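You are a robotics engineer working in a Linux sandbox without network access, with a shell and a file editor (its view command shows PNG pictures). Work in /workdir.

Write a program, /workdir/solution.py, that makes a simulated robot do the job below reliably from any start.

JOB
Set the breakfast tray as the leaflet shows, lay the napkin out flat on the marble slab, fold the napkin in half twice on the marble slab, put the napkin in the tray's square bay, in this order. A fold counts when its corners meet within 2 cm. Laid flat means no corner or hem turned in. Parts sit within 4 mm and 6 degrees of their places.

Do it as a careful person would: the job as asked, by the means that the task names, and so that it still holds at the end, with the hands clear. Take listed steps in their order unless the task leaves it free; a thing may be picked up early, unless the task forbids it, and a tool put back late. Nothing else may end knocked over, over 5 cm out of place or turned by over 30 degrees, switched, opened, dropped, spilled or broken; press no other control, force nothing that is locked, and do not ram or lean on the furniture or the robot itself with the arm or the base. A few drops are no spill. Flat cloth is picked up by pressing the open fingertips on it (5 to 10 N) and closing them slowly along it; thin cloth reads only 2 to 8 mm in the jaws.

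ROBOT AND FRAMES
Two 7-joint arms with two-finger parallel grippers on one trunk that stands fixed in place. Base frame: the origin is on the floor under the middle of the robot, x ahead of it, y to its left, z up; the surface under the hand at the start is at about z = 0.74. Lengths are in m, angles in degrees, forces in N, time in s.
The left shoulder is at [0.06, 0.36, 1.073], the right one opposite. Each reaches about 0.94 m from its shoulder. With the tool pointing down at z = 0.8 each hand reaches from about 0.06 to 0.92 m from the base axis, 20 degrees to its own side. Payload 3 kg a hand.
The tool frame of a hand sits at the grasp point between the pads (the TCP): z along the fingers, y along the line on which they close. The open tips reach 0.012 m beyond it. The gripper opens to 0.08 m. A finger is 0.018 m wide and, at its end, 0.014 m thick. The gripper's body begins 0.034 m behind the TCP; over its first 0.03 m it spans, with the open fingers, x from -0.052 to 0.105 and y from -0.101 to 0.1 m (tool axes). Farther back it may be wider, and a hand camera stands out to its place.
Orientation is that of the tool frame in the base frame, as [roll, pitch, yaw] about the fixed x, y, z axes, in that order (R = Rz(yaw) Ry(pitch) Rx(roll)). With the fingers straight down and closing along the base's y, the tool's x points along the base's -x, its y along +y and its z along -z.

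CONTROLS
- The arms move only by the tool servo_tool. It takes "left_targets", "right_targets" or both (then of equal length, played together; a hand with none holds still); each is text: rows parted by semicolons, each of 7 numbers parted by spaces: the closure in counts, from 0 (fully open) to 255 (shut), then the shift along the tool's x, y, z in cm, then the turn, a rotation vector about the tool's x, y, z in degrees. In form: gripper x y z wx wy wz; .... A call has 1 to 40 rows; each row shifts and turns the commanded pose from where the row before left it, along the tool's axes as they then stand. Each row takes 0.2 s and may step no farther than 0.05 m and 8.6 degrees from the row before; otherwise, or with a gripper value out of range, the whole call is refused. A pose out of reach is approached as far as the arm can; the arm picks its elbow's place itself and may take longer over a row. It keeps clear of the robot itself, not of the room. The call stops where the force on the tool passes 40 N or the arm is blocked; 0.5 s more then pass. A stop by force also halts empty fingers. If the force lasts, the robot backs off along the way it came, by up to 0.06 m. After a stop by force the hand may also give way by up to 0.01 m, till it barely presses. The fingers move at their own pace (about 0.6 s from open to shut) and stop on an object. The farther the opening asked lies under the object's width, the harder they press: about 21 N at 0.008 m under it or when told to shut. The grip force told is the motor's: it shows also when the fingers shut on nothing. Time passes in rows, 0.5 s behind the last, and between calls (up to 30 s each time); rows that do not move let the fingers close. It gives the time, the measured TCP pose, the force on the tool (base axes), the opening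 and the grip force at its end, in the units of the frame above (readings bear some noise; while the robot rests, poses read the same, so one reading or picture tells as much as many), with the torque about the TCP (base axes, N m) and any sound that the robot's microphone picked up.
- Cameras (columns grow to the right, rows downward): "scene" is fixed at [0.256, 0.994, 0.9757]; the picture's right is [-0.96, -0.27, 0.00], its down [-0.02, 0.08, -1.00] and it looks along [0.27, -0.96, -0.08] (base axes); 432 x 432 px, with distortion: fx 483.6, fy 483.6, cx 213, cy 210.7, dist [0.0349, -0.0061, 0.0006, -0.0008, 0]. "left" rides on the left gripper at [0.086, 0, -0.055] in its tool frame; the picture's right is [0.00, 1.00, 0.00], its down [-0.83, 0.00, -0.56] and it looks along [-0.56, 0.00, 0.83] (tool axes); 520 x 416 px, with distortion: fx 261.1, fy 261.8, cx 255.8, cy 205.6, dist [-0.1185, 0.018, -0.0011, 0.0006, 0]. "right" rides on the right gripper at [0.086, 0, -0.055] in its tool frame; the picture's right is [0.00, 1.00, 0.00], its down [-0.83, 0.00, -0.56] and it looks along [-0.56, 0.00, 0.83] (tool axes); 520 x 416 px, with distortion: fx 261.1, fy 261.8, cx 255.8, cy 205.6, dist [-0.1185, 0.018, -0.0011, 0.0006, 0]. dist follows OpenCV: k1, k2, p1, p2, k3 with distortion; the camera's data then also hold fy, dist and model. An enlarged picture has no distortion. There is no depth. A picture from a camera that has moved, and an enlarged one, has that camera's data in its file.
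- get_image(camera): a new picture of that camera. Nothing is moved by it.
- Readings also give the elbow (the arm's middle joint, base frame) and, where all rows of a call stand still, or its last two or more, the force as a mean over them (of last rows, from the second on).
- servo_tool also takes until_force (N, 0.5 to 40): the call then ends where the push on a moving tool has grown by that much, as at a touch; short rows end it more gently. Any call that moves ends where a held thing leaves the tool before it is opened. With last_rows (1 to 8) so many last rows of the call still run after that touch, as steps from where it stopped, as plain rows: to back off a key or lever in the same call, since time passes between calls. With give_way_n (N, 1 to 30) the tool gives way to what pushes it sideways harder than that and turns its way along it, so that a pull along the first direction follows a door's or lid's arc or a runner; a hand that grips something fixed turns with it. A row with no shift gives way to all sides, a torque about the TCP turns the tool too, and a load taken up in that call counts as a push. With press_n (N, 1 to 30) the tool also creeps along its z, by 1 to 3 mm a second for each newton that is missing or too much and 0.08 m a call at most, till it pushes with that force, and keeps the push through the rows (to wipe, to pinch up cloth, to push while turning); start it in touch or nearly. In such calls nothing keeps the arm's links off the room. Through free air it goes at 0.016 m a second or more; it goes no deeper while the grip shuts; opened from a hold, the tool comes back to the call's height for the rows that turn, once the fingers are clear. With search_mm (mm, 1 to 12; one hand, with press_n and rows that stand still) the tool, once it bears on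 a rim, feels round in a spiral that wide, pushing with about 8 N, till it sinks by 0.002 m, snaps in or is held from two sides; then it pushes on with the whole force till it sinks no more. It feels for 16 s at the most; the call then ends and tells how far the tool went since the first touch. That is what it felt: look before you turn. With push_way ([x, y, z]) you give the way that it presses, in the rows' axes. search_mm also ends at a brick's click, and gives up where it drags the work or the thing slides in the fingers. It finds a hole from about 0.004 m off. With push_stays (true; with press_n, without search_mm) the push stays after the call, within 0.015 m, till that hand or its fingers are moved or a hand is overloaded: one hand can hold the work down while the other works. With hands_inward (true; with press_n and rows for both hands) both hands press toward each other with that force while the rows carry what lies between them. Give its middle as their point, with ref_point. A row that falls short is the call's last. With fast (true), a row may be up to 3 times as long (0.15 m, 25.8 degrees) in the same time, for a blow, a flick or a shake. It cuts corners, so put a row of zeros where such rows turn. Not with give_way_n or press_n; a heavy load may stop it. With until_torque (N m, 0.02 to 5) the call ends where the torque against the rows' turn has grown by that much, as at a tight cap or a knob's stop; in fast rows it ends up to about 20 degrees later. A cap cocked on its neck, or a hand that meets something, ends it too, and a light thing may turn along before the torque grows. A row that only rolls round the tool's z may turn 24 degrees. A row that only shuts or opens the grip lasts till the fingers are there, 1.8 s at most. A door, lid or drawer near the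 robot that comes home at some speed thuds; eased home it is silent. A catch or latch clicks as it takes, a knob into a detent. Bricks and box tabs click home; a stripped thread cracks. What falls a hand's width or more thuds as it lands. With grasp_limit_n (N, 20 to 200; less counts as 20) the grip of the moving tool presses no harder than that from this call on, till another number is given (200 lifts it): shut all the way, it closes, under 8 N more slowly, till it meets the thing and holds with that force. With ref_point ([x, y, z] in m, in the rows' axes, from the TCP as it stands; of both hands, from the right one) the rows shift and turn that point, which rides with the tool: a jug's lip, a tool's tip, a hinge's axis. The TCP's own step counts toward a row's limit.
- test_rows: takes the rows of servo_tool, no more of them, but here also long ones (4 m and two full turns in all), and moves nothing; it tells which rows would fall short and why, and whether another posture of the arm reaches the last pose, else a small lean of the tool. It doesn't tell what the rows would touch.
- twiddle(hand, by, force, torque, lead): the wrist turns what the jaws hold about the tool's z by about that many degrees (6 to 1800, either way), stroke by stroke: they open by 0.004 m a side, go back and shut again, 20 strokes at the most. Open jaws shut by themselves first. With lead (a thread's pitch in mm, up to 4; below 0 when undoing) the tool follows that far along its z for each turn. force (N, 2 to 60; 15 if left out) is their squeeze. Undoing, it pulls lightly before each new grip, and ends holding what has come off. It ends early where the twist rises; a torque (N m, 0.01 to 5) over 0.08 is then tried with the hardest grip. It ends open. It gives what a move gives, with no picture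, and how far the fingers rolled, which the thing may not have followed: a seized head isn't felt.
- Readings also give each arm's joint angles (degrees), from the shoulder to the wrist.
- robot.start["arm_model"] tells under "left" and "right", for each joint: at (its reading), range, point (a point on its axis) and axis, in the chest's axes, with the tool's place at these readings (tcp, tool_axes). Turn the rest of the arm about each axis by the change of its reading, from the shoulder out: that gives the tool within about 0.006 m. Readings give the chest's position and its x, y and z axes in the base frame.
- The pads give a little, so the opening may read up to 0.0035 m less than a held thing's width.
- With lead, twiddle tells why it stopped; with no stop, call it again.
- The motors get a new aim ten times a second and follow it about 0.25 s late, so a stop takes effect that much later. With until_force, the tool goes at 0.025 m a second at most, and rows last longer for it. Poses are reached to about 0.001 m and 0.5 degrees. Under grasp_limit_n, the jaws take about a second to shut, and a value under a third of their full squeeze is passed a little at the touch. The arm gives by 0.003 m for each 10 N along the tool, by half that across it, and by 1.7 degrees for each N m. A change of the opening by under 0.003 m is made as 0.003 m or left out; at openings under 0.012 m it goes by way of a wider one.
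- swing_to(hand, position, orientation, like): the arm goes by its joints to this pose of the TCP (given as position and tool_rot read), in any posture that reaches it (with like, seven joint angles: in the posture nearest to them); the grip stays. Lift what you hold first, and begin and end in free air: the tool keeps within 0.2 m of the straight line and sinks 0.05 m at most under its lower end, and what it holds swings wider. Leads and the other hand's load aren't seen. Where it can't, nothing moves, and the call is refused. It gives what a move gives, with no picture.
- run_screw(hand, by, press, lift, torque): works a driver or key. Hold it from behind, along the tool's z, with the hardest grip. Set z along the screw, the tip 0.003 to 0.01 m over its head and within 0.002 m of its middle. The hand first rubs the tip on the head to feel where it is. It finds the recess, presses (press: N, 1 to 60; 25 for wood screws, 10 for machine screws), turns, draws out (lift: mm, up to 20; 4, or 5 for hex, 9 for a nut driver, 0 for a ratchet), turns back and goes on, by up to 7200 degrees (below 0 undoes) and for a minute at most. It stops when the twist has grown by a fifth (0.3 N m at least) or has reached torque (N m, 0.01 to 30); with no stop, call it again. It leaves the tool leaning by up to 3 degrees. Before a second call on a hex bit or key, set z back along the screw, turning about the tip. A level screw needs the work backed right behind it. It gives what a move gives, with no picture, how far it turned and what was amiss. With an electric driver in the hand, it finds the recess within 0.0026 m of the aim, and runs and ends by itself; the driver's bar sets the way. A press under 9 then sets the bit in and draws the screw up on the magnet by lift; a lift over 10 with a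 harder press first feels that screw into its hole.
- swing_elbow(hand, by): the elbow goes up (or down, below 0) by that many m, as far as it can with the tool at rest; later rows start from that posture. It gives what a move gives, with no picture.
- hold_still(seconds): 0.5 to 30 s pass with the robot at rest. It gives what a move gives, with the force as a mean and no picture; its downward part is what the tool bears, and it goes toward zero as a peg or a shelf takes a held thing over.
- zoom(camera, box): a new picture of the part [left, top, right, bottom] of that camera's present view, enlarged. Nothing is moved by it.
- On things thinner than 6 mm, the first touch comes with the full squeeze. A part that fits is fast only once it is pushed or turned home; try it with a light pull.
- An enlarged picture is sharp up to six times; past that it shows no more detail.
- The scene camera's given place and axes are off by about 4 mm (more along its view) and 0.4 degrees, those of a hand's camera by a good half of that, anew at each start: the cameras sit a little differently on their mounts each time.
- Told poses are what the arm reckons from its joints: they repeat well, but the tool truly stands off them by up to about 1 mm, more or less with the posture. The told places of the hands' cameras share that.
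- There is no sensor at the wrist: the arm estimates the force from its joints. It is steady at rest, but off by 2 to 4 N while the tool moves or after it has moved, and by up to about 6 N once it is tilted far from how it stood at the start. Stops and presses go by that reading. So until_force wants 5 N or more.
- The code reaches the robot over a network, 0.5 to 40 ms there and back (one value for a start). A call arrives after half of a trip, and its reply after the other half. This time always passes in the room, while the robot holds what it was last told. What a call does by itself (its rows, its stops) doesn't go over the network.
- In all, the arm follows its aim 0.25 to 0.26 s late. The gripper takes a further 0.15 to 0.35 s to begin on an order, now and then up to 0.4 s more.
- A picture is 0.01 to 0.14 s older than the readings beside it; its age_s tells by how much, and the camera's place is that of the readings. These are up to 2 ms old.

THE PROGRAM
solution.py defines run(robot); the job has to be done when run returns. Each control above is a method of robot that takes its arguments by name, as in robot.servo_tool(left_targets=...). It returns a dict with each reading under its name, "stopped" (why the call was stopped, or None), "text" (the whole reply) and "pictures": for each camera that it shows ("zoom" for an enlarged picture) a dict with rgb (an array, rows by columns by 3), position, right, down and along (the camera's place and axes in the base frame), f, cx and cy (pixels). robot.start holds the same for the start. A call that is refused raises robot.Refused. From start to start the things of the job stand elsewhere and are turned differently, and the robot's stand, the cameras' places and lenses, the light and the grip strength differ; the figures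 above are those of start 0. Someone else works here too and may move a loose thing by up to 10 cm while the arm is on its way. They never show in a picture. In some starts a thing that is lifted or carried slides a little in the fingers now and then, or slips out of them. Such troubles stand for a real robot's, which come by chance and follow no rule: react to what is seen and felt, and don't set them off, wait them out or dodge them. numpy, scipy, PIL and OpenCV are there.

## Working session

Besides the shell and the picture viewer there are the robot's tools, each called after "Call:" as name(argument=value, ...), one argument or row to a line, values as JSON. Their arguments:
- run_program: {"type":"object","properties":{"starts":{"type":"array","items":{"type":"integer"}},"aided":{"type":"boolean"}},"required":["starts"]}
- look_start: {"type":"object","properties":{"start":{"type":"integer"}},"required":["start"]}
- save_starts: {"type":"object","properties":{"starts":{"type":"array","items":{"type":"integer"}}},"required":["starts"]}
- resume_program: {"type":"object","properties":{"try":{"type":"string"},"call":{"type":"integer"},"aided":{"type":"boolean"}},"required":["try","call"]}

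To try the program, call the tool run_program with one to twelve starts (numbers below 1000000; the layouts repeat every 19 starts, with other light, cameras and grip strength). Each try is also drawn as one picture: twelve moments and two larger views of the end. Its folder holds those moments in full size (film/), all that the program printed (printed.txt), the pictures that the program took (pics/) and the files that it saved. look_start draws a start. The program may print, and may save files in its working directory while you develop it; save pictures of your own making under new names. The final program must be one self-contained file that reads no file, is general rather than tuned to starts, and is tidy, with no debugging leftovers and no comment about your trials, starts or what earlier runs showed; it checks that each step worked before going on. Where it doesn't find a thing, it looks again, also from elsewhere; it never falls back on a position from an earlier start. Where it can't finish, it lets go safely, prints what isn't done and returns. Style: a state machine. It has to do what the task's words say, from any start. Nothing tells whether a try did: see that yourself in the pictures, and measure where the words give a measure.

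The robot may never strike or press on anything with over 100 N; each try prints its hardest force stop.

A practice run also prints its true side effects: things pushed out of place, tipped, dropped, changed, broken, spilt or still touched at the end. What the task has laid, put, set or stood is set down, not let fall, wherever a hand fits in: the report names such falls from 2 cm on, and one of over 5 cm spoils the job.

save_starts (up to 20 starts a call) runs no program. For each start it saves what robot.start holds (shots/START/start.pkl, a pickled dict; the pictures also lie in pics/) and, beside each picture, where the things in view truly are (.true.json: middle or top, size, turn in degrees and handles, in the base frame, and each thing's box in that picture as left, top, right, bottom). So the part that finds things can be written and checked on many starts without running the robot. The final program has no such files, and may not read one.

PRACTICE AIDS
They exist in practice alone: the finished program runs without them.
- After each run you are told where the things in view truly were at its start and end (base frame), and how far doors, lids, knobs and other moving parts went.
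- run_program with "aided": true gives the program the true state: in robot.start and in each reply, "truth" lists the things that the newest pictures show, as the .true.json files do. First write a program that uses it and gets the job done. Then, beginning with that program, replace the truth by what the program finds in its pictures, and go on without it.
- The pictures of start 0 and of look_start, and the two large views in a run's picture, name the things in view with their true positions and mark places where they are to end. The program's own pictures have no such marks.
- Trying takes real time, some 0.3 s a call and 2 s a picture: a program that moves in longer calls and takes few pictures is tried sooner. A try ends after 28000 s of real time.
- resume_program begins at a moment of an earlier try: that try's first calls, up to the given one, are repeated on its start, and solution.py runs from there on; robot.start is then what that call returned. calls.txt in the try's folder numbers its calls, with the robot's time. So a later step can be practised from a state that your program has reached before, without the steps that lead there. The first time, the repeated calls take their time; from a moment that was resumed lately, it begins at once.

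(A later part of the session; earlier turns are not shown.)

```bash
cd /workdir; cat src/50_tray.py
```

```text
# ---------------------------------------------------------------- setting the tray

ORDER = ("egg cup", "egg", "honey pot", "beaker", "butter pot", "salt shaker", "pepper shaker")
GRIP_HEIGHT = {"egg cup": 0.04, "egg": 0.032, "honey pot": 0.039, "beaker": 0.052, "butter pot": 0.029,
               "salt shaker": 0.044, "pepper shaker": 0.044}
CUP_FLOOR = 0.028
ON_REST = 0.005
FOUND, SURE = 0.2, 0.33
PLAINLY_UPRIGHT = {"egg cup": 0.72, "pepper shaker": 0.54}
Plan = collections.namedtuple("Plan", "hand take opening put target")


class TraySetter:
    """Finds the parts, hands them across the slab where need be and seats them in the tray."""

    SURVEYS = (("left", (-0.08, 0.32, 0.36, 0, 26), (0.16, 0.33, 0.36, 0, 30), (0.0, 0.33, 0.38, 65, 28)),
               ("left", (0.2, 0.33, 0.26, 25, 35), (0.0, 0.33, 0.28, -70, 30), (-0.14, 0.3, 0.26, -110, 30),
                (-0.04, 0.05, 0.36, -30, 28)),
               ("right", (-0.04, 0.0, 0.38, 20, 28), (0.0, -0.3, 0.34, 0, 28), (0.08, -0.2, 0.3, 50, 30)))

    def __init__(self, cell):
        self.cell, self.arms, self.room = cell, cell.arms, cell.room
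        self.seated = []
        self.doubted, self.inspected = set(), set()
        self.mishaps, self.not_at = collections.Counter(), collections.defaultdict(list)
        self.held = None

    def seat_of(self, name):
        if name == "egg":
            return self.seat_of("egg cup") + UP * CUP_FLOOR
        return lift(to_world(self.room.tray, WELLS[name][:2]), TRAY_FLOOR)

    # looking

    def places(self, name):
        """The places at which the part may stand."""
        room = self.room
        spots = to_world(room.slab, make_grid((-0.22, -0.48), (0.38, 0.5), 0.003)).reshape(-1, 2)
        spots = spots[~room.under_leaflet(spots)]
        for other, (foot, _) in room.parts.items():
            if other != name and {name, other} != {"egg", "egg rest"}:
                spots = spots[norm(spots - foot[:2]) > SHAPES[other].radius + SHAPES[name].radius - 0.008]
        for spot in self.not_at[name]:
            spots = spots[norm(spots - spot[:2]) > 0.03]
        on_tray = np.all(np.abs(to_frame(room.tray, spots)) < TRAY / 2, -1)
        feet = lift(spots, np.where(on_tray, TRAY_FLOOR, TABLE))
        if name == "egg" and "egg rest" in room.parts:
            feet[norm(spots - room.parts["egg rest"][0][:2]) < 0.01, 2] = TABLE + ON_REST
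        return feet

    @staticmethod
    def best_guess(name, views, places):
        """The part at the best of these places, standing or lying, whichever the views bear out more."""
        standing = SHAPES[name].rated(views, *SHAPES[name].find(views, places)[:2])
        lying = FALLEN[name].find(views, places)
        print("  fallen", name, *[(f.foot, f.axis, round(f.score, 2)) for f in (standing, lying)])  #dev
        return max(standing, lying, key=lambda find: find.score)

    def survey(self):
        """Finds every part that is not yet seated, looking on from elsewhere while one is missing or in doubt.

        Those that have not plainly shown upright by then may have fallen over, and want a closer look.
        """
        room, views = self.room, []
        wanted = [name for name in SHAPES if name not in self.seated]
        for hand, *spots in self.SURVEYS:
            room.chart()
            views += self.cell.views(hand, *spots)
            for name in wanted:
                room.parts.pop(name, None)
            found = {name: SHAPES[name].find(views, self.places(name)) for name in wanted}
            doubtful = set(wanted) & set(ORDER)
            while found:
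                name = max(found, key=lambda n: found[n].score)
                foot, _, score = found.pop(name)
                print("  survey", name, foot, round(score, 2))  #dev
                if score > (SURE if name in self.doubted else FOUND):
                    doubtful.discard(name)
                if score > (0.13 if name == "egg rest" else FOUND):
                    room.parts[name] = (foot, UP)
                    found.update({other: SHAPES[other].find(views, self.places(other)) for other in found
                                  if norm(found[other].foot - foot) < SHAPES[other].radius + SHAPES[name].radius})
            if not doubtful:
                break
        self.doubted = doubtful
        if doubtful: n = next(COUNT); [keep(f"sv{n}_{i}", view) for i, view in enumerate(views)]; print("  sv", n)  #dev
        for name in sorted(doubtful):
            foot, axis, score = self.best_guess(name, views, self.places(name))
            if score > 0.25:
                room.parts[name] = (foot, axis)

    def may_have_fallen(self, name):
        return name in self.room.parts and (name in self.doubted or self.mishaps[name] > 1)

    def trust(self, name):
        """Notes that the part is known to stand upright."""
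        self.doubted.discard(name)
        self.inspected.add(name)
        self.mishaps[name] = 0

    def fit_tray(self, views, shift, turn, held=()):
        """Finds the tray anew, and takes the seated parts along with it."""
        room = self.room
        bodies = [SHAPES[name].body(*room.parts[name]) for name in self.seated] if shift < 0.01 else []
        edges = tray_edges(0.003 if shift < 0.01 else 0.008, self.seated)
        views = [view.behind([*bodies, *held]) for view in views]
        frame, score = fit_outline(views, edges, room.tray, shift, turn, 0.0002, rivals=7 * (shift > 0.01))
        showing = outline_score(views, edges, frame[None], 0.0015)[1][0]
        print("  tray", frame, round(score, 2), round(showing, 2))  #dev
        if score < 0.45 * showing or not views:
            raise Trouble("the tray is not where it was")
        room.tray = room.tray + (frame - room.tray) * showing ** 2
        for name in self.seated:
            room.parts[name] = (self.seat_of(name), UP)

    def follow_tray(self, view, held):
        """Makes sure of the tray's place from over a seat. Where it has been moved, it is first found again."""
        try:
            self.fit_tray([view], 0.006, 1, [held])
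        except Trouble:
            self.fit_tray([view], 0.11, 15, [held])
            raise

    def find_tray(self):
        """Finds the tray from above, and from aside where that does not show it."""
        views = []
        x, y = to_frame(self.room.slab, self.room.tray[:2])
        for way in ((0.36, 0, 15), (0.4, -40, 25)):
            self.room.chart()
            views += self.cell.views("right", (x + 0.04, y, *way))
            with contextlib.suppress(Trouble):
                return self.fit_tray(views, 0.11, 15)
        raise Trouble("the tray is nowhere to be seen")

    def check_tray(self):
        """Looks the tray over and keeps as seated only those parts that stand in their seats."""
        self.find_tray()
        self.room.chart()
        x, y = to_frame(self.room.slab, to_world(self.room.tray, (0.1, 0)))
        doubtful = list(self.seated)
        for way in ((0.24, 0, 28), (0.24, 70, 20), (0.24, -50, 25)):
            for view in self.cell.views("right", (x, y, *way)) if doubtful else ():
                self.fit_tray([view], 0.006, 1)
                doubtful = [name for name in doubtful if not self.confirm(name, view, 0.52)]
        if "egg" in self.seated and "egg" not in doubtful:
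            doubtful = [name for name in doubtful if name != "egg cup"]
        self.seated = [name for name in self.seated if name not in doubtful]

    @staticmethod
    def in_hand(name, view, grip, margin=0.12):
        """The foot and axis of the held part in the tool frame: as they were, unless the view shows it slid."""
        shape, tool, best = SHAPES[name], view.tool, np.zeros(3)

        def fit(trials, reach):
            pivots = Rotation.from_rotvec(np.outer(trials[:, 2], [0, 1, 0]), degrees=True)
            feet, ups = pivots.apply(grip[0]) + trials[:, [0, 2, 1]] * [1, 0, 1], pivots.apply(grip[1])
            return shape.score([view], tool[:3] + feet @ axes(tool).T, ups @ axes(tool).T, reach, False), feet, ups

        unmoved = fit(frames_around(best, (0.001, 0.002, 0), (0.0005, 0.0005, 1)), 0.0006)[0].max()
        best[1] = 0.009
        for step, span in ((0.0024, 5), (0.0012, 3), (0.0006, 3)):
            steps = step * np.array([1, 1, 2000])
            trials = frames_around(best, span * steps, steps)
            scores, feet, ups = fit(trials, step)
            pick = np.argmax(scores - 8 * norm(trials[:, :2]) - 0.003 * np.abs(trials[:, 2]))
            best = trials[pick]
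        print("  in hand", name, best * [1000, 1000, 1], round(scores[pick], 2), round(unmoved, 2))  #dev
        return (feet[pick], ups[pick]) if scores[pick] > unmoved + margin else grip

    # planning

    def stances(self, hand, name, foot, pitch, opening, lean=0):
        """The poses in which the hand can hold the part at that place, with their worth, the best first.

        With a lean along its closing line, the hand also stands off that way, to get into a corner.
        """
        skin, found = hand_points(opening), []
        for yaw in range(-210, 211, 15):
            aside = np.sign(lean) * unit(yaw + 90)
            centre = foot[:2] + aside * (opening / 2 - SHAPES[name].radius - 0.004)
            p = pose(centre, foot[2] + GRIP_HEIGHT[name], yaw, pitch, abs(lean) * aside)
            strain = arm_strain(hand, p)
            clearance = self.room.clearance(p, skin) if wrist_allows(hand, p) and strain < 1 else 0
            if clearance:
                twist = abs(yaw - bearing(p[:2] - SHOULDER[hand]) + 20 * SIDE[hand])
                worth = np.log(clearance / 0.022) - twist / 300 - (abs(pitch) + 2 * abs(lean)) / 40 - 1.2 * strain
                found.append((worth, p))
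        return sorted(found, key=lambda item: -item[0])

    def plan(self, hand, name, targets, least=-9.0, cramped=False):
        """How the hand can take the part and set it down at one of the targets, or None."""
        foot, width = self.room.parts[name][0], 2 * SHAPES[name].radius
        self.room.chart(without=[name, "egg cup", "egg rest"] if name == "egg" else [name])
        opening, options = OPEN if cramped else width + 0.018, []
        for pitch in (0, 12, 24, 36, -12, -24):
            takes = [stance for lean in ((-15, -7, 7, 15) if cramped else (0,))
                     for stance in self.stances(hand, name, foot, pitch, opening, lean)[:3]]
            for rank, target in enumerate(targets if takes else ()):
                for put_worth, put in self.stances(hand, name, target, pitch, width + 0.01)[:3]:
                    options += [(worth + put_worth - 0.1 * rank - abs(put[3] - take[3]) / 600,
                                 Plan(hand, take, opening, put, target)) for worth, take in takes]
        options = sorted((option for option in options if option[0] > least), key=lambda option: -option[0])
        if options:
            self.cell.park(OTHER[hand])
        for worth, plan in options[:16]:
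            take, put = plan.take, plan.put
            path = [shifted(take, dz=0.1), take, shifted(take, dz=0.05), shifted(put, dz=0.05), put]
            if self.arms.reaches({hand: path}):
                print("  plan", hand, name, round(worth, 2), plan.take, plan.put, cramped)  #dev
                return plan
        return None

    def relay_spots(self, name, start):
        """Free places that both hands reach; first those near the part's way from there and off the table's edge."""
        room = self.room
        room.chart(without=[name])
        spots = to_world(room.slab, make_grid((-0.17, -0.18), (0.12, 0.34), 0.02)).reshape(-1, 2)
        free = ndimage.distance_transform_edt(room.relief[0.003] <= TABLE + 0.001)[room.cells(spots)] * room.CELL
        spread = np.array([norm(spots - SHOULDER[hand]) for hand in HANDS])
        cost = 12 * np.maximum(0.075 - free, 0) + 6 * np.maximum(np.abs(spread - 0.54) - 0.14, 0).sum(0)
        cost += 0.5 * (norm(spots - start[:2]) + norm(spots - room.tray[:2]))
        cost += 2 * np.maximum(room.slab[0] - 0.09 - spots[:, 0], 0)
        chosen = []
        for i in np.argsort(cost):
            if free[i] > SHAPES[name].radius + 0.015 and all(norm(spots[i] - c[:2]) > 0.05 for c in chosen):
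                chosen.append(lift(spots[i], TABLE))
        return chosen[:4]

    # handling

    def holds(self, hand, name):
        return -0.013 < self.arms.opening(hand) - 2 * SHAPES[name].radius < 0.004

    def take(self, name, plan):
        """Grips the part where a close look shows it. Gives its foot and axis in the tool frame."""
        arms, shape, hand, take = self.arms, SHAPES[name], plan.hand, plan.take
        foot = self.room.parts[name][0]
        self.room.chart()
        arms.set_opening(hand, plan.opening)
        hover = at_height(take, foot[2] + shape.height + 0.04)
        if not self.cell.travel(hand, hover):
            raise Trouble(f"the {hand} hand has no way to the {name}")
        view = arms.look(hand)
        keep(f"hover{next(COUNT)}_{name}", view)  #dev
        seen, score = shape.find_close(view, foot)
        print("  hover", name, seen, (seen - foot) * 1000, round(score, 2))  #dev
        if score < (0.5 if name in self.inspected else PLAINLY_UPRIGHT.get(name, 0.6)):
            self.mishaps[name] += 1
            raise Trouble(f"the {name} is not where it was")
        take = shifted(take, *(seen - foot))
        if arms.move(hand, at_height(take, hover[2]), take, step=0.006, settle=1, until_force=8):
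            raise Trouble(f"the fingers met something on their way down to the {name}")
        arms.home_in(hand, take)
        view = arms.look(hand)
        keep(f"down{next(COUNT)}_{name}", view)  #dev
        score = shape.score([view], shape.refine([view], seen)[None], UP, 0.0012, coloured=False)[0]
        print("  down", name, (shape.refine([view], seen) - seen) * 1000, round(score, 2))  #dev
        if score < 0.35:
            raise Trouble(f"the {name} is not between the fingers")
        return self.close_on(hand, name, seen, UP)

    @staticmethod
    def grip_at(p, foot, axis):
        """The foot and axis of a part in the frame of a tool that has closed on it at this pose."""
        return (foot - p[:3]) @ axes(p) * [1, 0, 1], axis @ axes(p)

    def close_on(self, hand, name, foot, axis):
        arms = self.arms
        arms.grip([hand], 2 * SHAPES[name].radius - 0.014, grasp_limit_n=20 if name == "egg" else 200)
        print("  grip", arms.opening(hand), arms.reading[hand + "_gripper_force"])  #dev
        if not self.holds(hand, name):
            raise Trouble(f"the fingers did not close on the {name}")
        del self.room.parts[name]
        self.inspected.discard(name)
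        self.held = hand, name, self.grip_at(arms.measured(hand), foot, axis)
        return self.held[2]

    def carry(self, hand, name, grip, goal):
        """Carries the part low over the table, so that it could not fall far."""
        shape, (foot, axis) = SHAPES[name], grip
        skin = np.concatenate([hand_points(2 * shape.radius), shape.body(foot, axis), [foot]])
        self.room.chart()
        if not self.cell.travel(hand, goal, skin, TABLE + GRIP_HEIGHT[name] + 0.011):
            raise Trouble(f"the {hand} hand has no way on with the {name}")
        if not self.holds(hand, name):
            raise Trouble(f"the {name} slipped out")

    @staticmethod
    def upright_at(put, grip, target):
        """The pose, near the planned one, that has the held part upright on the target."""
        foot, axis = grip
        p = pose(put, 0, put[3], np.degrees(np.arctan2(axis[0], -axis[2])))
        return shifted(p, *(target - p[:3] - axes(p) @ foot))

    def let_go(self, hand, name):
        arms = self.arms
        arms.grip([hand], 2 * SHAPES[name].radius + 0.01)
        self.held = None
        rise = SHAPES[name].height - GRIP_HEIGHT[name] + 0.04
        arms.move(hand, shifted(arms.aim[hand], dz=rise), step=0.015, settle=2)

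    def lower(self, hand, goal):
        """Sets the held part down. Tells how far above the goal it came to rest."""
        arms = self.arms
        near = shifted(goal, dz=min(0.013, arms.aim[hand][2] - goal[2]))
        if not arms.move(hand, near, step=0.005, until_force=6):
            arms.move(hand, shifted(goal, dz=-0.002), step=0.002, until_force=5)
        print("  lower", (arms.measured(hand) - goal) * [1000, 1000, 1000, 1, 1, 1], arms.force(hand), arms.reading["stopped"])  #dev
        return arms.measured(hand)[2] - goal[2]

    def put_down(self, hand, name, grip, put):
        """Sets the part down just as it is held at that pose."""
        self.carry(hand, name, grip, shifted(put, dz=0.012))
        self.lower(hand, put)
        self.let_go(hand, name)
        self.room.parts[name] = (put[:3] + axes(put) @ grip[0], axes(put) @ grip[1])

    def put_on_table(self, hand, name, grip, put, target):
        self.carry(hand, name, grip, self.upright_at(put, grip, target + 0.012 * UP))
        view = self.arms.look(hand)
        keep(f"held{next(COUNT)}_{name}", view)  #dev
        grip = self.in_hand(name, view, grip)
        self.lower(hand, self.upright_at(put, grip, target))
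        self.let_go(hand, name)
        self.room.parts[name] = (target, UP)

    def put_in_seat(self, name, grip, put, offsets):
        """Lines the part up over its seat by eye and lowers it in. False where it stays on the rim."""
        arms, hand = self.arms, "right"
        above = UP * (0.026 if name == "egg" else 0.018)
        self.carry(hand, name, grip, self.upright_at(put, grip, self.seat_of(name) + above))
        for offset in offsets:
            view = arms.look(hand)
            keep(f"seat{next(COUNT)}_{name}", view)  #dev
            if not self.holds(hand, name):
                raise Trouble(f"the {name} slipped out")
            grip = self.in_hand(name, view, grip, 0.2)
            self.follow_tray(view, view.tool[:3] + SHAPES[name].body(*grip) @ axes(view.tool).T)
            goal = self.upright_at(put, grip, self.seat_of(name) + lift(offset, 0))
            arms.home_in(hand, shifted(goal, *above), 0.0003)
            if self.lower(hand, goal) < 0.0045 and self.holds(hand, name):
                self.let_go(hand, name)
                return True
            arms.move(hand, shifted(goal, *above), step=0.01, settle=2)
        return False

    def put_aside(self):
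        """Stands what a hand still holds on a free place nearby, or else lays it there as it is held."""
        hand, name, grip = self.held
        now, grip = self.arms.aim[hand], self.in_hand(name, self.arms.look(hand), grip)
        pitch = np.degrees(np.arctan2(grip[1][0], -grip[1][2]))
        spots, bay = self.relay_spots(name, now), lift(to_world(self.room.tray, BAY), TRAY_FLOOR)
        self.room.chart()
        if hand == "right" and self.room.relief[0.022][self.room.cells(bay)] < DECK:
            spots.insert(0, bay)
        spots.sort(key=lambda spot: norm(spot - now[:3]))
        for spot in spots:
            for _, put in self.stances(hand, name, spot, pitch, OPEN)[:4]:
                if self.arms.reaches({hand: [shifted(put, dz=0.05), put]}):
                    return self.put_on_table(hand, name, grip, put, spot)
        underside = UP * (SHAPES[name].body(*grip) @ axes(now)[2]).min()
        for spot in spots:
            put = np.append(spot - underside, now[3:])
            if self.room.clearance(put, hand_points(OPEN)) and self.arms.reaches({hand: [shifted(put, dz=0.05), put]}):
                self.mishaps[name] += 2
                return self.put_down(hand, name, grip, put)
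        raise Trouble(f"there is no place to put the {name} aside")

    def free_hands(self):
        if self.held and self.holds(*self.held[:2]):
            self.put_aside()
        elif self.held:
            self.mishaps[self.held[1]] += 2
        self.held = None

    def confirm(self, name, view, least=0.62):
        """Whether the view shows the part upright in its seat."""
        seat = self.seat_of(name)
        others = [SHAPES[other].body(*self.room.parts[other]) for other in self.seated
                  if norm(self.seat_of(other)[:2] - view.position[:2]) < norm(seat[:2] - view.position[:2]) - 0.02]
        foot, score = SHAPES[name].find_close(view.behind(others, seat[2] + (0.019 if name == "egg" else 0.011)), seat)
        print("  confirm", name, (foot - seat) * 1000, round(score, 2))  #dev
        return norm(foot - seat) < 0.005 and score > least

    def seat(self, name, plan, offsets):
        if not self.put_in_seat(name, self.take(name, plan), plan.put, offsets):
            return False
        self.room.parts[name] = (self.seat_of(name), UP)
        self.seated.append(name)
        view = self.arms.look("right")
        keep(f"done{next(COUNT)}_{name}", view)  #dev
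        if not self.confirm(name, view):
            raise Trouble(f"the {name} may not be seated")
        return True

    def set_part(self, name):
        """Brings the part to its seat. One that stays on the rim is stood aside and gripped afresh."""
        self.doubted.add(name)
        if name not in self.room.parts:
            raise Trouble(f"the {name} is nowhere to be seen")
        plan = self.plan("right", name, [self.seat_of(name)], least=-2.5)
        foot = self.room.parts[name][0]
        if not plan:
            spots = self.relay_spots(name, foot)
            hand = "left" if to_frame(self.room.slab, foot)[1] > 0.05 else "right"
            relay = (self.plan(hand, name, spots, least=-3.2) or self.plan(hand, name, spots, cramped=True)
                     or self.plan(hand, name, spots))
            if relay:
                self.put_on_table(hand, name, self.take(name, relay), relay.put, relay.target)
        for offsets in (np.zeros((1, 2)), np.vstack([(0, 0), 0.0017 * unit(np.array([0, 180, 60, 240, 120, 300]))])):
            plan = plan or self.plan("right", name, [self.seat_of(name)])
            if not plan:
                raise Trouble(f"no hand can get at the {name}")
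            if self.seat(name, plan, offsets):
                return self.doubted.discard(name)
            self.put_aside()
            plan = None
        raise Trouble(f"the {name} does not go into its seat")
```

```bash
cd /workdir; cat src/90_job.py; for n in 412 414 421; do echo == $n; cat runs/066_start$n/printed.txt; ls runs/066_start$n/pics | wc -l; tail -3 runs/066_start$n/calls.txt | cut -c1-200; done
```

```text
# ---------------------------------------------------------------- the job

class State(enum.Enum):
    LOOK_ROUND = "finding the slab, the tray and the leaflet"
    CALIBRATE = "calibrating the hand cameras"
    FIND_PARTS = "finding the parts"
    SET_PART = "seating a part"
    RIGHT_PART = "standing a fallen part up"
    FREE_PART = "putting a held part aside"
    CHECK_TRAY = "checking the tray"
    READ_NAPKIN = "looking at the napkin"
    SPREAD = "laying the napkin flat"
    SMOOTH = "smoothing the napkin's corners"
    TURN = "turning the napkin on the slab"
    TURN_OVER = "turning the napkin over"
    MIDDLE = "sliding the napkin onto the slab"
    OFFER = "sliding the napkin to the table's edge"
    FOLD = "folding the napkin"
    STROKE = "smoothing the folded napkin"
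    STOW = "putting the napkin in the bay"
    CENTRE = "centring the napkin in the bay"
    FREE_NAPKIN = "letting go of the napkin"
    LAST_CHECK = "checking the finished tray"
    DONE = "done"


class Job:
    """The state machine. The step of each state gives the next state, or raises Trouble."""

    OUTLOOKS = ((0.56, -0.1), (0.5, -0.22), (0.62, 0.0))
    CALIBRATION_VIEWS = (((-0.05, 0.4, 20, 8), (-0.05, 0.3, 100, 25), (-0.08, 0.36, 170, 10), (-0.02, 0.27, 60, 15)),
                         ((0.04, 0.3, 0, 15), (-0.12, 0.28, 140, 15), (0.0, 0.34, -30, 20)))

    def __init__(self, robot):
        self.cell = Cell(robot)
        self.arms, self.room = self.cell.arms, self.cell.room
        self.setter, self.napkin = TraySetter(self.cell), NapkinHandler(self.cell)
        self.righter = Righter(self.setter)
        self.visits, self.tries = collections.Counter(), collections.Counter()
        self.outlook, self.stowed = [], False
        # For each state: its step, the state that follows a trouble, and how often it may be entered.
        self.states = {
            State.LOOK_ROUND: (self.look_round, State.LOOK_ROUND, len(self.OUTLOOKS)),
            State.CALIBRATE: (self.calibrate_cameras, State.CALIBRATE, 2),
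            State.FIND_PARTS: (self.find_parts, State.FIND_PARTS, 16),
            State.SET_PART: (self.set_part, State.FREE_PART, 30),
            State.RIGHT_PART: (self.right_part, State.FREE_PART, 16),
            State.FREE_PART: (self.free_part, State.FREE_PART, 14),
            State.CHECK_TRAY: (self.check_tray, State.CHECK_TRAY, 18),
            State.READ_NAPKIN: (self.read_napkin, State.FREE_NAPKIN, 120),
            State.SPREAD: (self.spread, State.FREE_NAPKIN, 18),
            State.SMOOTH: (self.smooth, State.FREE_NAPKIN, 40),
            State.TURN: (self.turn, State.FREE_NAPKIN, 24),
            State.TURN_OVER: (self.turn_over, State.FREE_NAPKIN, 12),
            State.MIDDLE: (self.slide_to_middle, State.FREE_NAPKIN, 12),
            State.OFFER: (self.offer, State.FREE_NAPKIN, 30),
            State.FOLD: (self.fold, State.FREE_NAPKIN, 12),
            State.STROKE: (self.stroke, State.FREE_NAPKIN, 12),
            State.STOW: (self.stow, State.FREE_NAPKIN, 6),
            State.CENTRE: (self.centre, State.FREE_NAPKIN, 5),
            State.FREE_NAPKIN: (self.free_napkin, State.FREE_NAPKIN, 16),
            State.LAST_CHECK: (self.last_check, State.LAST_CHECK, 3),
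        }

    def run(self):
        state = State.LOOK_ROUND
        while state is not State.DONE:
            step, after_trouble, most = self.states[state]
            self.visits[state] += 1
            if self.arms.reading["clock"] > (850 if NO_TRAY else DEV_CAP): return print("Gave up: time")  #dev
            if self.visits[state] > most:
                return self.give_up(state)
            print("==", state.name, self.arms.reading["clock"])  #dev
            try:
                before = state  #dev
                state = step()
                watch(self, before)  #dev
            except (Trouble, self.arms.robot.Refused) as trouble:
                print(f"Trouble while {state.value}: {trouble}.")
                state = after_trouble
        print("The tray is set, and the napkin lies folded in its bay.")

    def give_up(self, state):
        """Sets down what is held, takes the hands clear and says what is not done."""
        for free in (self.setter.free_hands, self.napkin.free_hands, self.clear_hands) if self.room.relief else ():
            with contextlib.suppress(Trouble, self.arms.robot.Refused):
                free()
        undone = [f"seat the {name}" for name in ORDER if name not in self.setter.seated]
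        if not self.stowed:
            steps = ["lay the napkin flat and fold it once", "fold it a second time", "put it in the bay"]
            undone += steps[self.napkin.folds or 0:]
        print(f"Gave up {state.value}. Not done: {', '.join(undone) or 'the last check'}.")

    def clear_hands(self):
        for hand in HANDS:
            self.cell.park(hand)

    # the room

    def look_round(self):
        arms, room = self.arms, self.room
        arms.move_both({hand: [at_height(arms.aim[hand], 1.08), Cell.parking(hand)] for hand in HANDS})
        arms.move("right", viewpoint(self.OUTLOOKS[self.visits[State.LOOK_ROUND] - 1], 0.5, 0, 16), settle=2)
        views = self.outlook
        views.append(arms.look("right"))
        room.slab, slab_score = fit_outline(views, slab_edges(), np.array([0.57, 0.0, 0.0]), 0.2, 6)
        room.tray, tray_score = fit_outline(views, tray_edges(0.015), np.append(room.on_slab(0, -0.35), 0), 0.12, 30)
        arms.move("right", viewpoint(room.on_slab(0.02, 0), 0.45, 10, 30), settle=2)
        views.append(arms.look("right"))
        room.leaflet, leaflet_score = fit_outline(views, leaflet_edges(), np.append(room.on_slab(0.16, 0), 0), 0.14, 15)
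        print("slab", room.slab, slab_score, room.tray, tray_score, room.leaflet, leaflet_score)  #dev
        _SC["S"] = room.slab  #dev
        if slab_score < 0.15 or min(tray_score, leaflet_score) < 0.28:
            raise Trouble("they do not all show")
        room.chart()
        return State.CALIBRATE

    def calibrate_camera(self, hand):
        """Finds how that camera sits on its mount, and its colour cast. Gives the views that were taken for it."""
        grid, views = to_world(self.room.slab * [1, 1, 0], make_grid((-0.2, -0.22), (0.12, 0.22), 0.001)), []
        for spots in self.CALIBRATION_VIEWS:
            views += self.cell.views(hand, *[(x, 0, far, -SIDE[hand] * yaw, slant) for x, far, yaw, slant in spots])
            correction = calibrate(views, grid) if views else None
            if correction is not None:
                self.arms.correction[hand], self.arms.white[hand] = correction, marble_tint(views, grid[::4, ::4])
                print("calib", hand, len(views), correction, self.arms.white[hand])  #dev
                return views
        raise Trouble(f"the {hand} camera's views of the slab do not agree")

    def calibrate_cameras(self):
        room, views = self.room, self.outlook
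        above = self.calibrate_camera("right")[0]
        for view in views:
            view.correct(self.arms.correction["right"])
        room.slab = fit_outline(views, slab_edges(), room.slab, 0.012, 1)[0]
        room.tray = fit_outline(views, tray_edges(0.008), room.tray, 0.012, 2)[0]
        room.leaflet = fit_outline(views, leaflet_edges(), room.leaflet, 0.012, 2)[0]
        sheet = find_sheet(above, self.napkin.ground(), 0)
        if sheet:
            room.napkin = sheet.points
        room.chart()
        self.calibrate_camera("left")
        return State.FIND_PARTS

    # the tray

    def find_parts(self):
        self.setter.survey()
        if NO_TRAY: sweep(self); self.setter.check_tray = lambda: 0; self.setter.seated = list(ORDER); return self.turn_to_napkin()  #dev
        return State.SET_PART

    def next_part(self):
        return next((name for name in ORDER if name not in self.setter.seated), None)

    def set_part(self):
        name = self.next_part()
        if name is None:
            return State.CHECK_TRAY
        if self.setter.may_have_fallen(name):
            return State.RIGHT_PART
        print(name)  #dev
        self.setter.set_part(name)
        return State.SET_PART

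    def right_part(self):
        self.righter.right(self.next_part())
        return State.SET_PART

    def free_part(self):
        self.setter.free_hands()
        return State.CHECK_TRAY

    def check_tray(self):
        self.setter.check_tray()
        return self.turn_to_napkin() if len(self.setter.seated) == len(ORDER) else State.FIND_PARTS

    # the napkin

    def turn_to_napkin(self):
        self.room.napkin = np.zeros((0, 2))
        self.room.chart()
        return State.READ_NAPKIN

    def read_napkin(self):
        """Sees how the napkin lies, which tells whether the last step worked and what comes next."""
        napkin = self.napkin
        napkin.survey()
        if napkin.follows_end():
            if not napkin.overhangs(0.001 * max(self.tries[State.OFFER] - 2, 0)):
                return State.OFFER
            self.tries[State.OFFER] = 0
            return {None: State.TURN_OVER, 0: State.FOLD, 1: State.FOLD, 2: State.STOW}[napkin.folds]
        if napkin.folds == 2 and napkin.near_bay():
            if not napkin.in_bay() and self.visits[State.CENTRE] < 3:
                return State.CENTRE
            return State.LAST_CHECK if napkin.in_bay() and napkin.corners_meet(0.005) else State.SPREAD
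        if self.tries[State.MIDDLE] > 2:
            return State.SPREAD
        if napkin.reaches_edge() and napkin.sheet.fill > 0.8:
            return State.MIDDLE
        if not (napkin.folds and napkin.has_size(napkin.folds) and napkin.corners_meet()):
            napkin.folds = None
            smoothed = self.tries[State.SMOOTH]
            if not (smoothed and napkin.lies_flat(FULLY_OUT if smoothed < 2 else WELL_OUT)):
                if napkin.is_narrow() and not self.tries[State.TURN]:
                    return State.TURN
                if napkin.has_size(0) and smoothed < 3:
                    return State.SMOOTH
                return State.OFFER if not self.tries[State.TURN_OVER] and napkin.find_hem() else State.SPREAD
            if not napkin.on_slab() and not self.tries[State.MIDDLE]:
                return State.MIDDLE
            napkin.folds = 0
        elif not self.tries[State.STROKE]:
            return State.STROKE
        napkin.note_near_end()
        return State.OFFER

    def spread(self):
        """Spreads the napkin with both hands. One that lies folded, or will not open, is shaken out with one."""
        for state in (State.SMOOTH, State.MIDDLE, State.TURN, State.TURN_OVER, State.OFFER):
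            self.tries[state] = 0
        sheet = self.napkin.sheet
        folded = sheet.fill > 0.86 and sheet.size.min() < 0.19
        self.napkin.spread(one_handed=folded or (self.visits[State.SPREAD] % 4 == 0 and sheet.fill < 0.8))
        return State.READ_NAPKIN

    def smooth(self):
        self.napkin.smooth_corners(self.tries[State.SMOOTH])
        self.tries[State.SMOOTH] += 1
        return State.READ_NAPKIN

    def turn(self):
        self.tries[State.TURN] += 1
        self.napkin.turn_side_near()
        return State.READ_NAPKIN

    def turn_over(self):
        self.tries[State.SMOOTH] = self.tries[State.MIDDLE] = 0
        self.tries[State.TURN_OVER] += 1
        self.napkin.turn_over()
        return State.READ_NAPKIN

    def slide_to_middle(self):
        self.tries[State.MIDDLE] += 1
        self.napkin.slide_to_middle()
        return State.READ_NAPKIN

    def offer(self):
        self.tries[State.OFFER] += 1
        self.napkin.offer()
        return State.READ_NAPKIN

    def fold(self):
        self.napkin.fold()
        self.tries[State.MIDDLE] = self.tries[State.STROKE] = 0
        return State.READ_NAPKIN

    def stroke(self):
        self.tries[State.STROKE] += 1
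        self.napkin.smooth_fold()
        return State.READ_NAPKIN

    def stow(self):
        self.setter.find_tray()
        self.room.chart()
        self.napkin.stow()
        return State.READ_NAPKIN

    def centre(self):
        self.napkin.centre_in_bay()
        return State.READ_NAPKIN

    def free_napkin(self):
        self.napkin.free_hands()
        return State.READ_NAPKIN

    def last_check(self):
        self.stowed = True
        self.room.napkin, self.room.napkin_height = self.napkin.sheet.points, 0.025
        self.setter.check_tray()
        if len(self.setter.seated) < len(ORDER):
            return State.FIND_PARTS
        self.clear_hands()
        return State.DONE


def run(robot):
    Job(robot).run()
== 412
Trouble while seating a part: the right hand was stopped on its way (stopped in row 7 (right hand): the held thing left the tool; the commanded pose is now the measured one).
Trouble while putting a held part aside: the egg slipped out.
Trouble while seating a part: the egg is not where it was.
Trouble while standing a fallen part up: no hand can get at the fallen egg.
Trouble while standing a fallen part up: no hand can get at the fallen egg.
Trouble while standing a fallen part up: no hand can get at the fallen egg.
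Trouble while standing a fallen part up: no hand can get at the fallen egg.
Trouble while standing a fallen part up: no hand can get at the fallen egg.
Trouble while standing a fallen part up: no hand can get at the fallen egg.
Trouble while standing a fallen part up: no hand can get at the fallen egg.
Trouble while standing a fallen part up: no hand can get at the fallen egg.
Trouble while standing a fallen part up: no hand can get at the fallen egg.
Trouble while standing a fallen part up: no hand can get at the fallen egg.
Trouble while standing a fallen part up: no hand can get at the fallen egg.
Trouble while standing a fallen part up: no hand can get at the fallen egg.
Gave up putting a held part aside. Not done: seat the egg, seat the honey pot, seat the beaker, seat the butter pot, seat the salt shaker, seat the pepper shaker, lay the napkin flat and fold it once, fold it a second time, put it in the bay.
478
920 1576.8 s test_rows
921 1582.2 s servo_tool
922 1583.8 s swing_elbow
== 414
Trouble while seating a part: the right hand was stopped on its way (stopped in row 35 (right hand): the force on the tool passed its limit at 40 N (the readings are from after the stop); the commanded pose is now the measured one).
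Trouble while standing a fallen part up: the salt shaker is not where it seemed to be.
Trouble while standing a fallen part up: no hand can get at the fallen salt shaker.
Trouble while standing a fallen part up: no hand can get at the fallen salt shaker.
Trouble while standing a fallen part up: no hand can get at the fallen salt shaker.
Trouble while standing a fallen part up: no hand can get at the fallen salt shaker.
Trouble while standing a fallen part up: the salt shaker is not where it seemed to be.
Trouble while standing a fallen part up: no hand can get at the fallen salt shaker.
Trouble while standing a fallen part up: no hand can get at the fallen salt shaker.
Trouble while standing a fallen part up: the salt shaker is not where it seemed to be.
Trouble while standing a fallen part up: no hand can get at the fallen salt shaker.
Trouble while standing a fallen part up: no hand can get at the fallen salt shaker.
Trouble while standing a fallen part up: the salt shaker is not where it seemed to be.
Trouble while standing a fallen part up: no hand can get at the fallen salt shaker.
Trouble while standing a fallen part up: no hand can get at the fallen salt shaker.
Gave up putting a held part aside. Not done: seat the salt shaker, seat the pepper shaker, lay the napkin flat and fold it once, fold it a second time, put it in the bay.
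572
1122 1732.0 s test_rows
1123 1736.5 s servo_tool
1124 1737.6 s swing_elbow
== 421
Trouble while seating a part: the right hand was stopped on its way (stopped in row 5 (right hand): the held thing left the tool; the commanded pose is now the measured one).
Trouble while seating a part: the right hand was stopped on its way (stopped in row 8 (right hand): the held thing left the tool; the commanded pose is now the measured one).
Trouble while standing a fallen part up: the salt shaker is not where it seemed to be.
Trouble while standing a fallen part up: the salt shaker is not where it seemed to be.
Trouble while standing a fallen part up: no hand can get at the fallen salt shaker.
Trouble while standing a fallen part up: no hand can get at the fallen salt shaker.
Trouble while standing a fallen part up: no hand can get at the fallen salt shaker.
Trouble while standing a fallen part up: no hand can get at the fallen salt shaker.
Trouble while standing a fallen part up: no hand can get at the fallen salt shaker.
Trouble while standing a fallen part up: no hand can get at the fallen salt shaker.
Trouble while standing a fallen part up: no hand can get at the fallen salt shaker.
Trouble while standing a fallen part up: no hand can get at the fallen salt shaker.
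Trouble while standing a fallen part up: no hand can get at the fallen salt shaker.
Trouble while standing a fallen part up: no hand can get at the fallen salt shaker.
Trouble while standing a fallen part up: no hand can get at the fallen salt shaker.
Gave up putting a held part aside. Not done: seat the salt shaker, seat the pepper shaker, lay the napkin flat and fold it once, fold it a second time, put it in the bay.
568
1156 1777.7 s test_rows
1157 1782.1 s servo_tool
1158 1783.2 s swing_elbow
```

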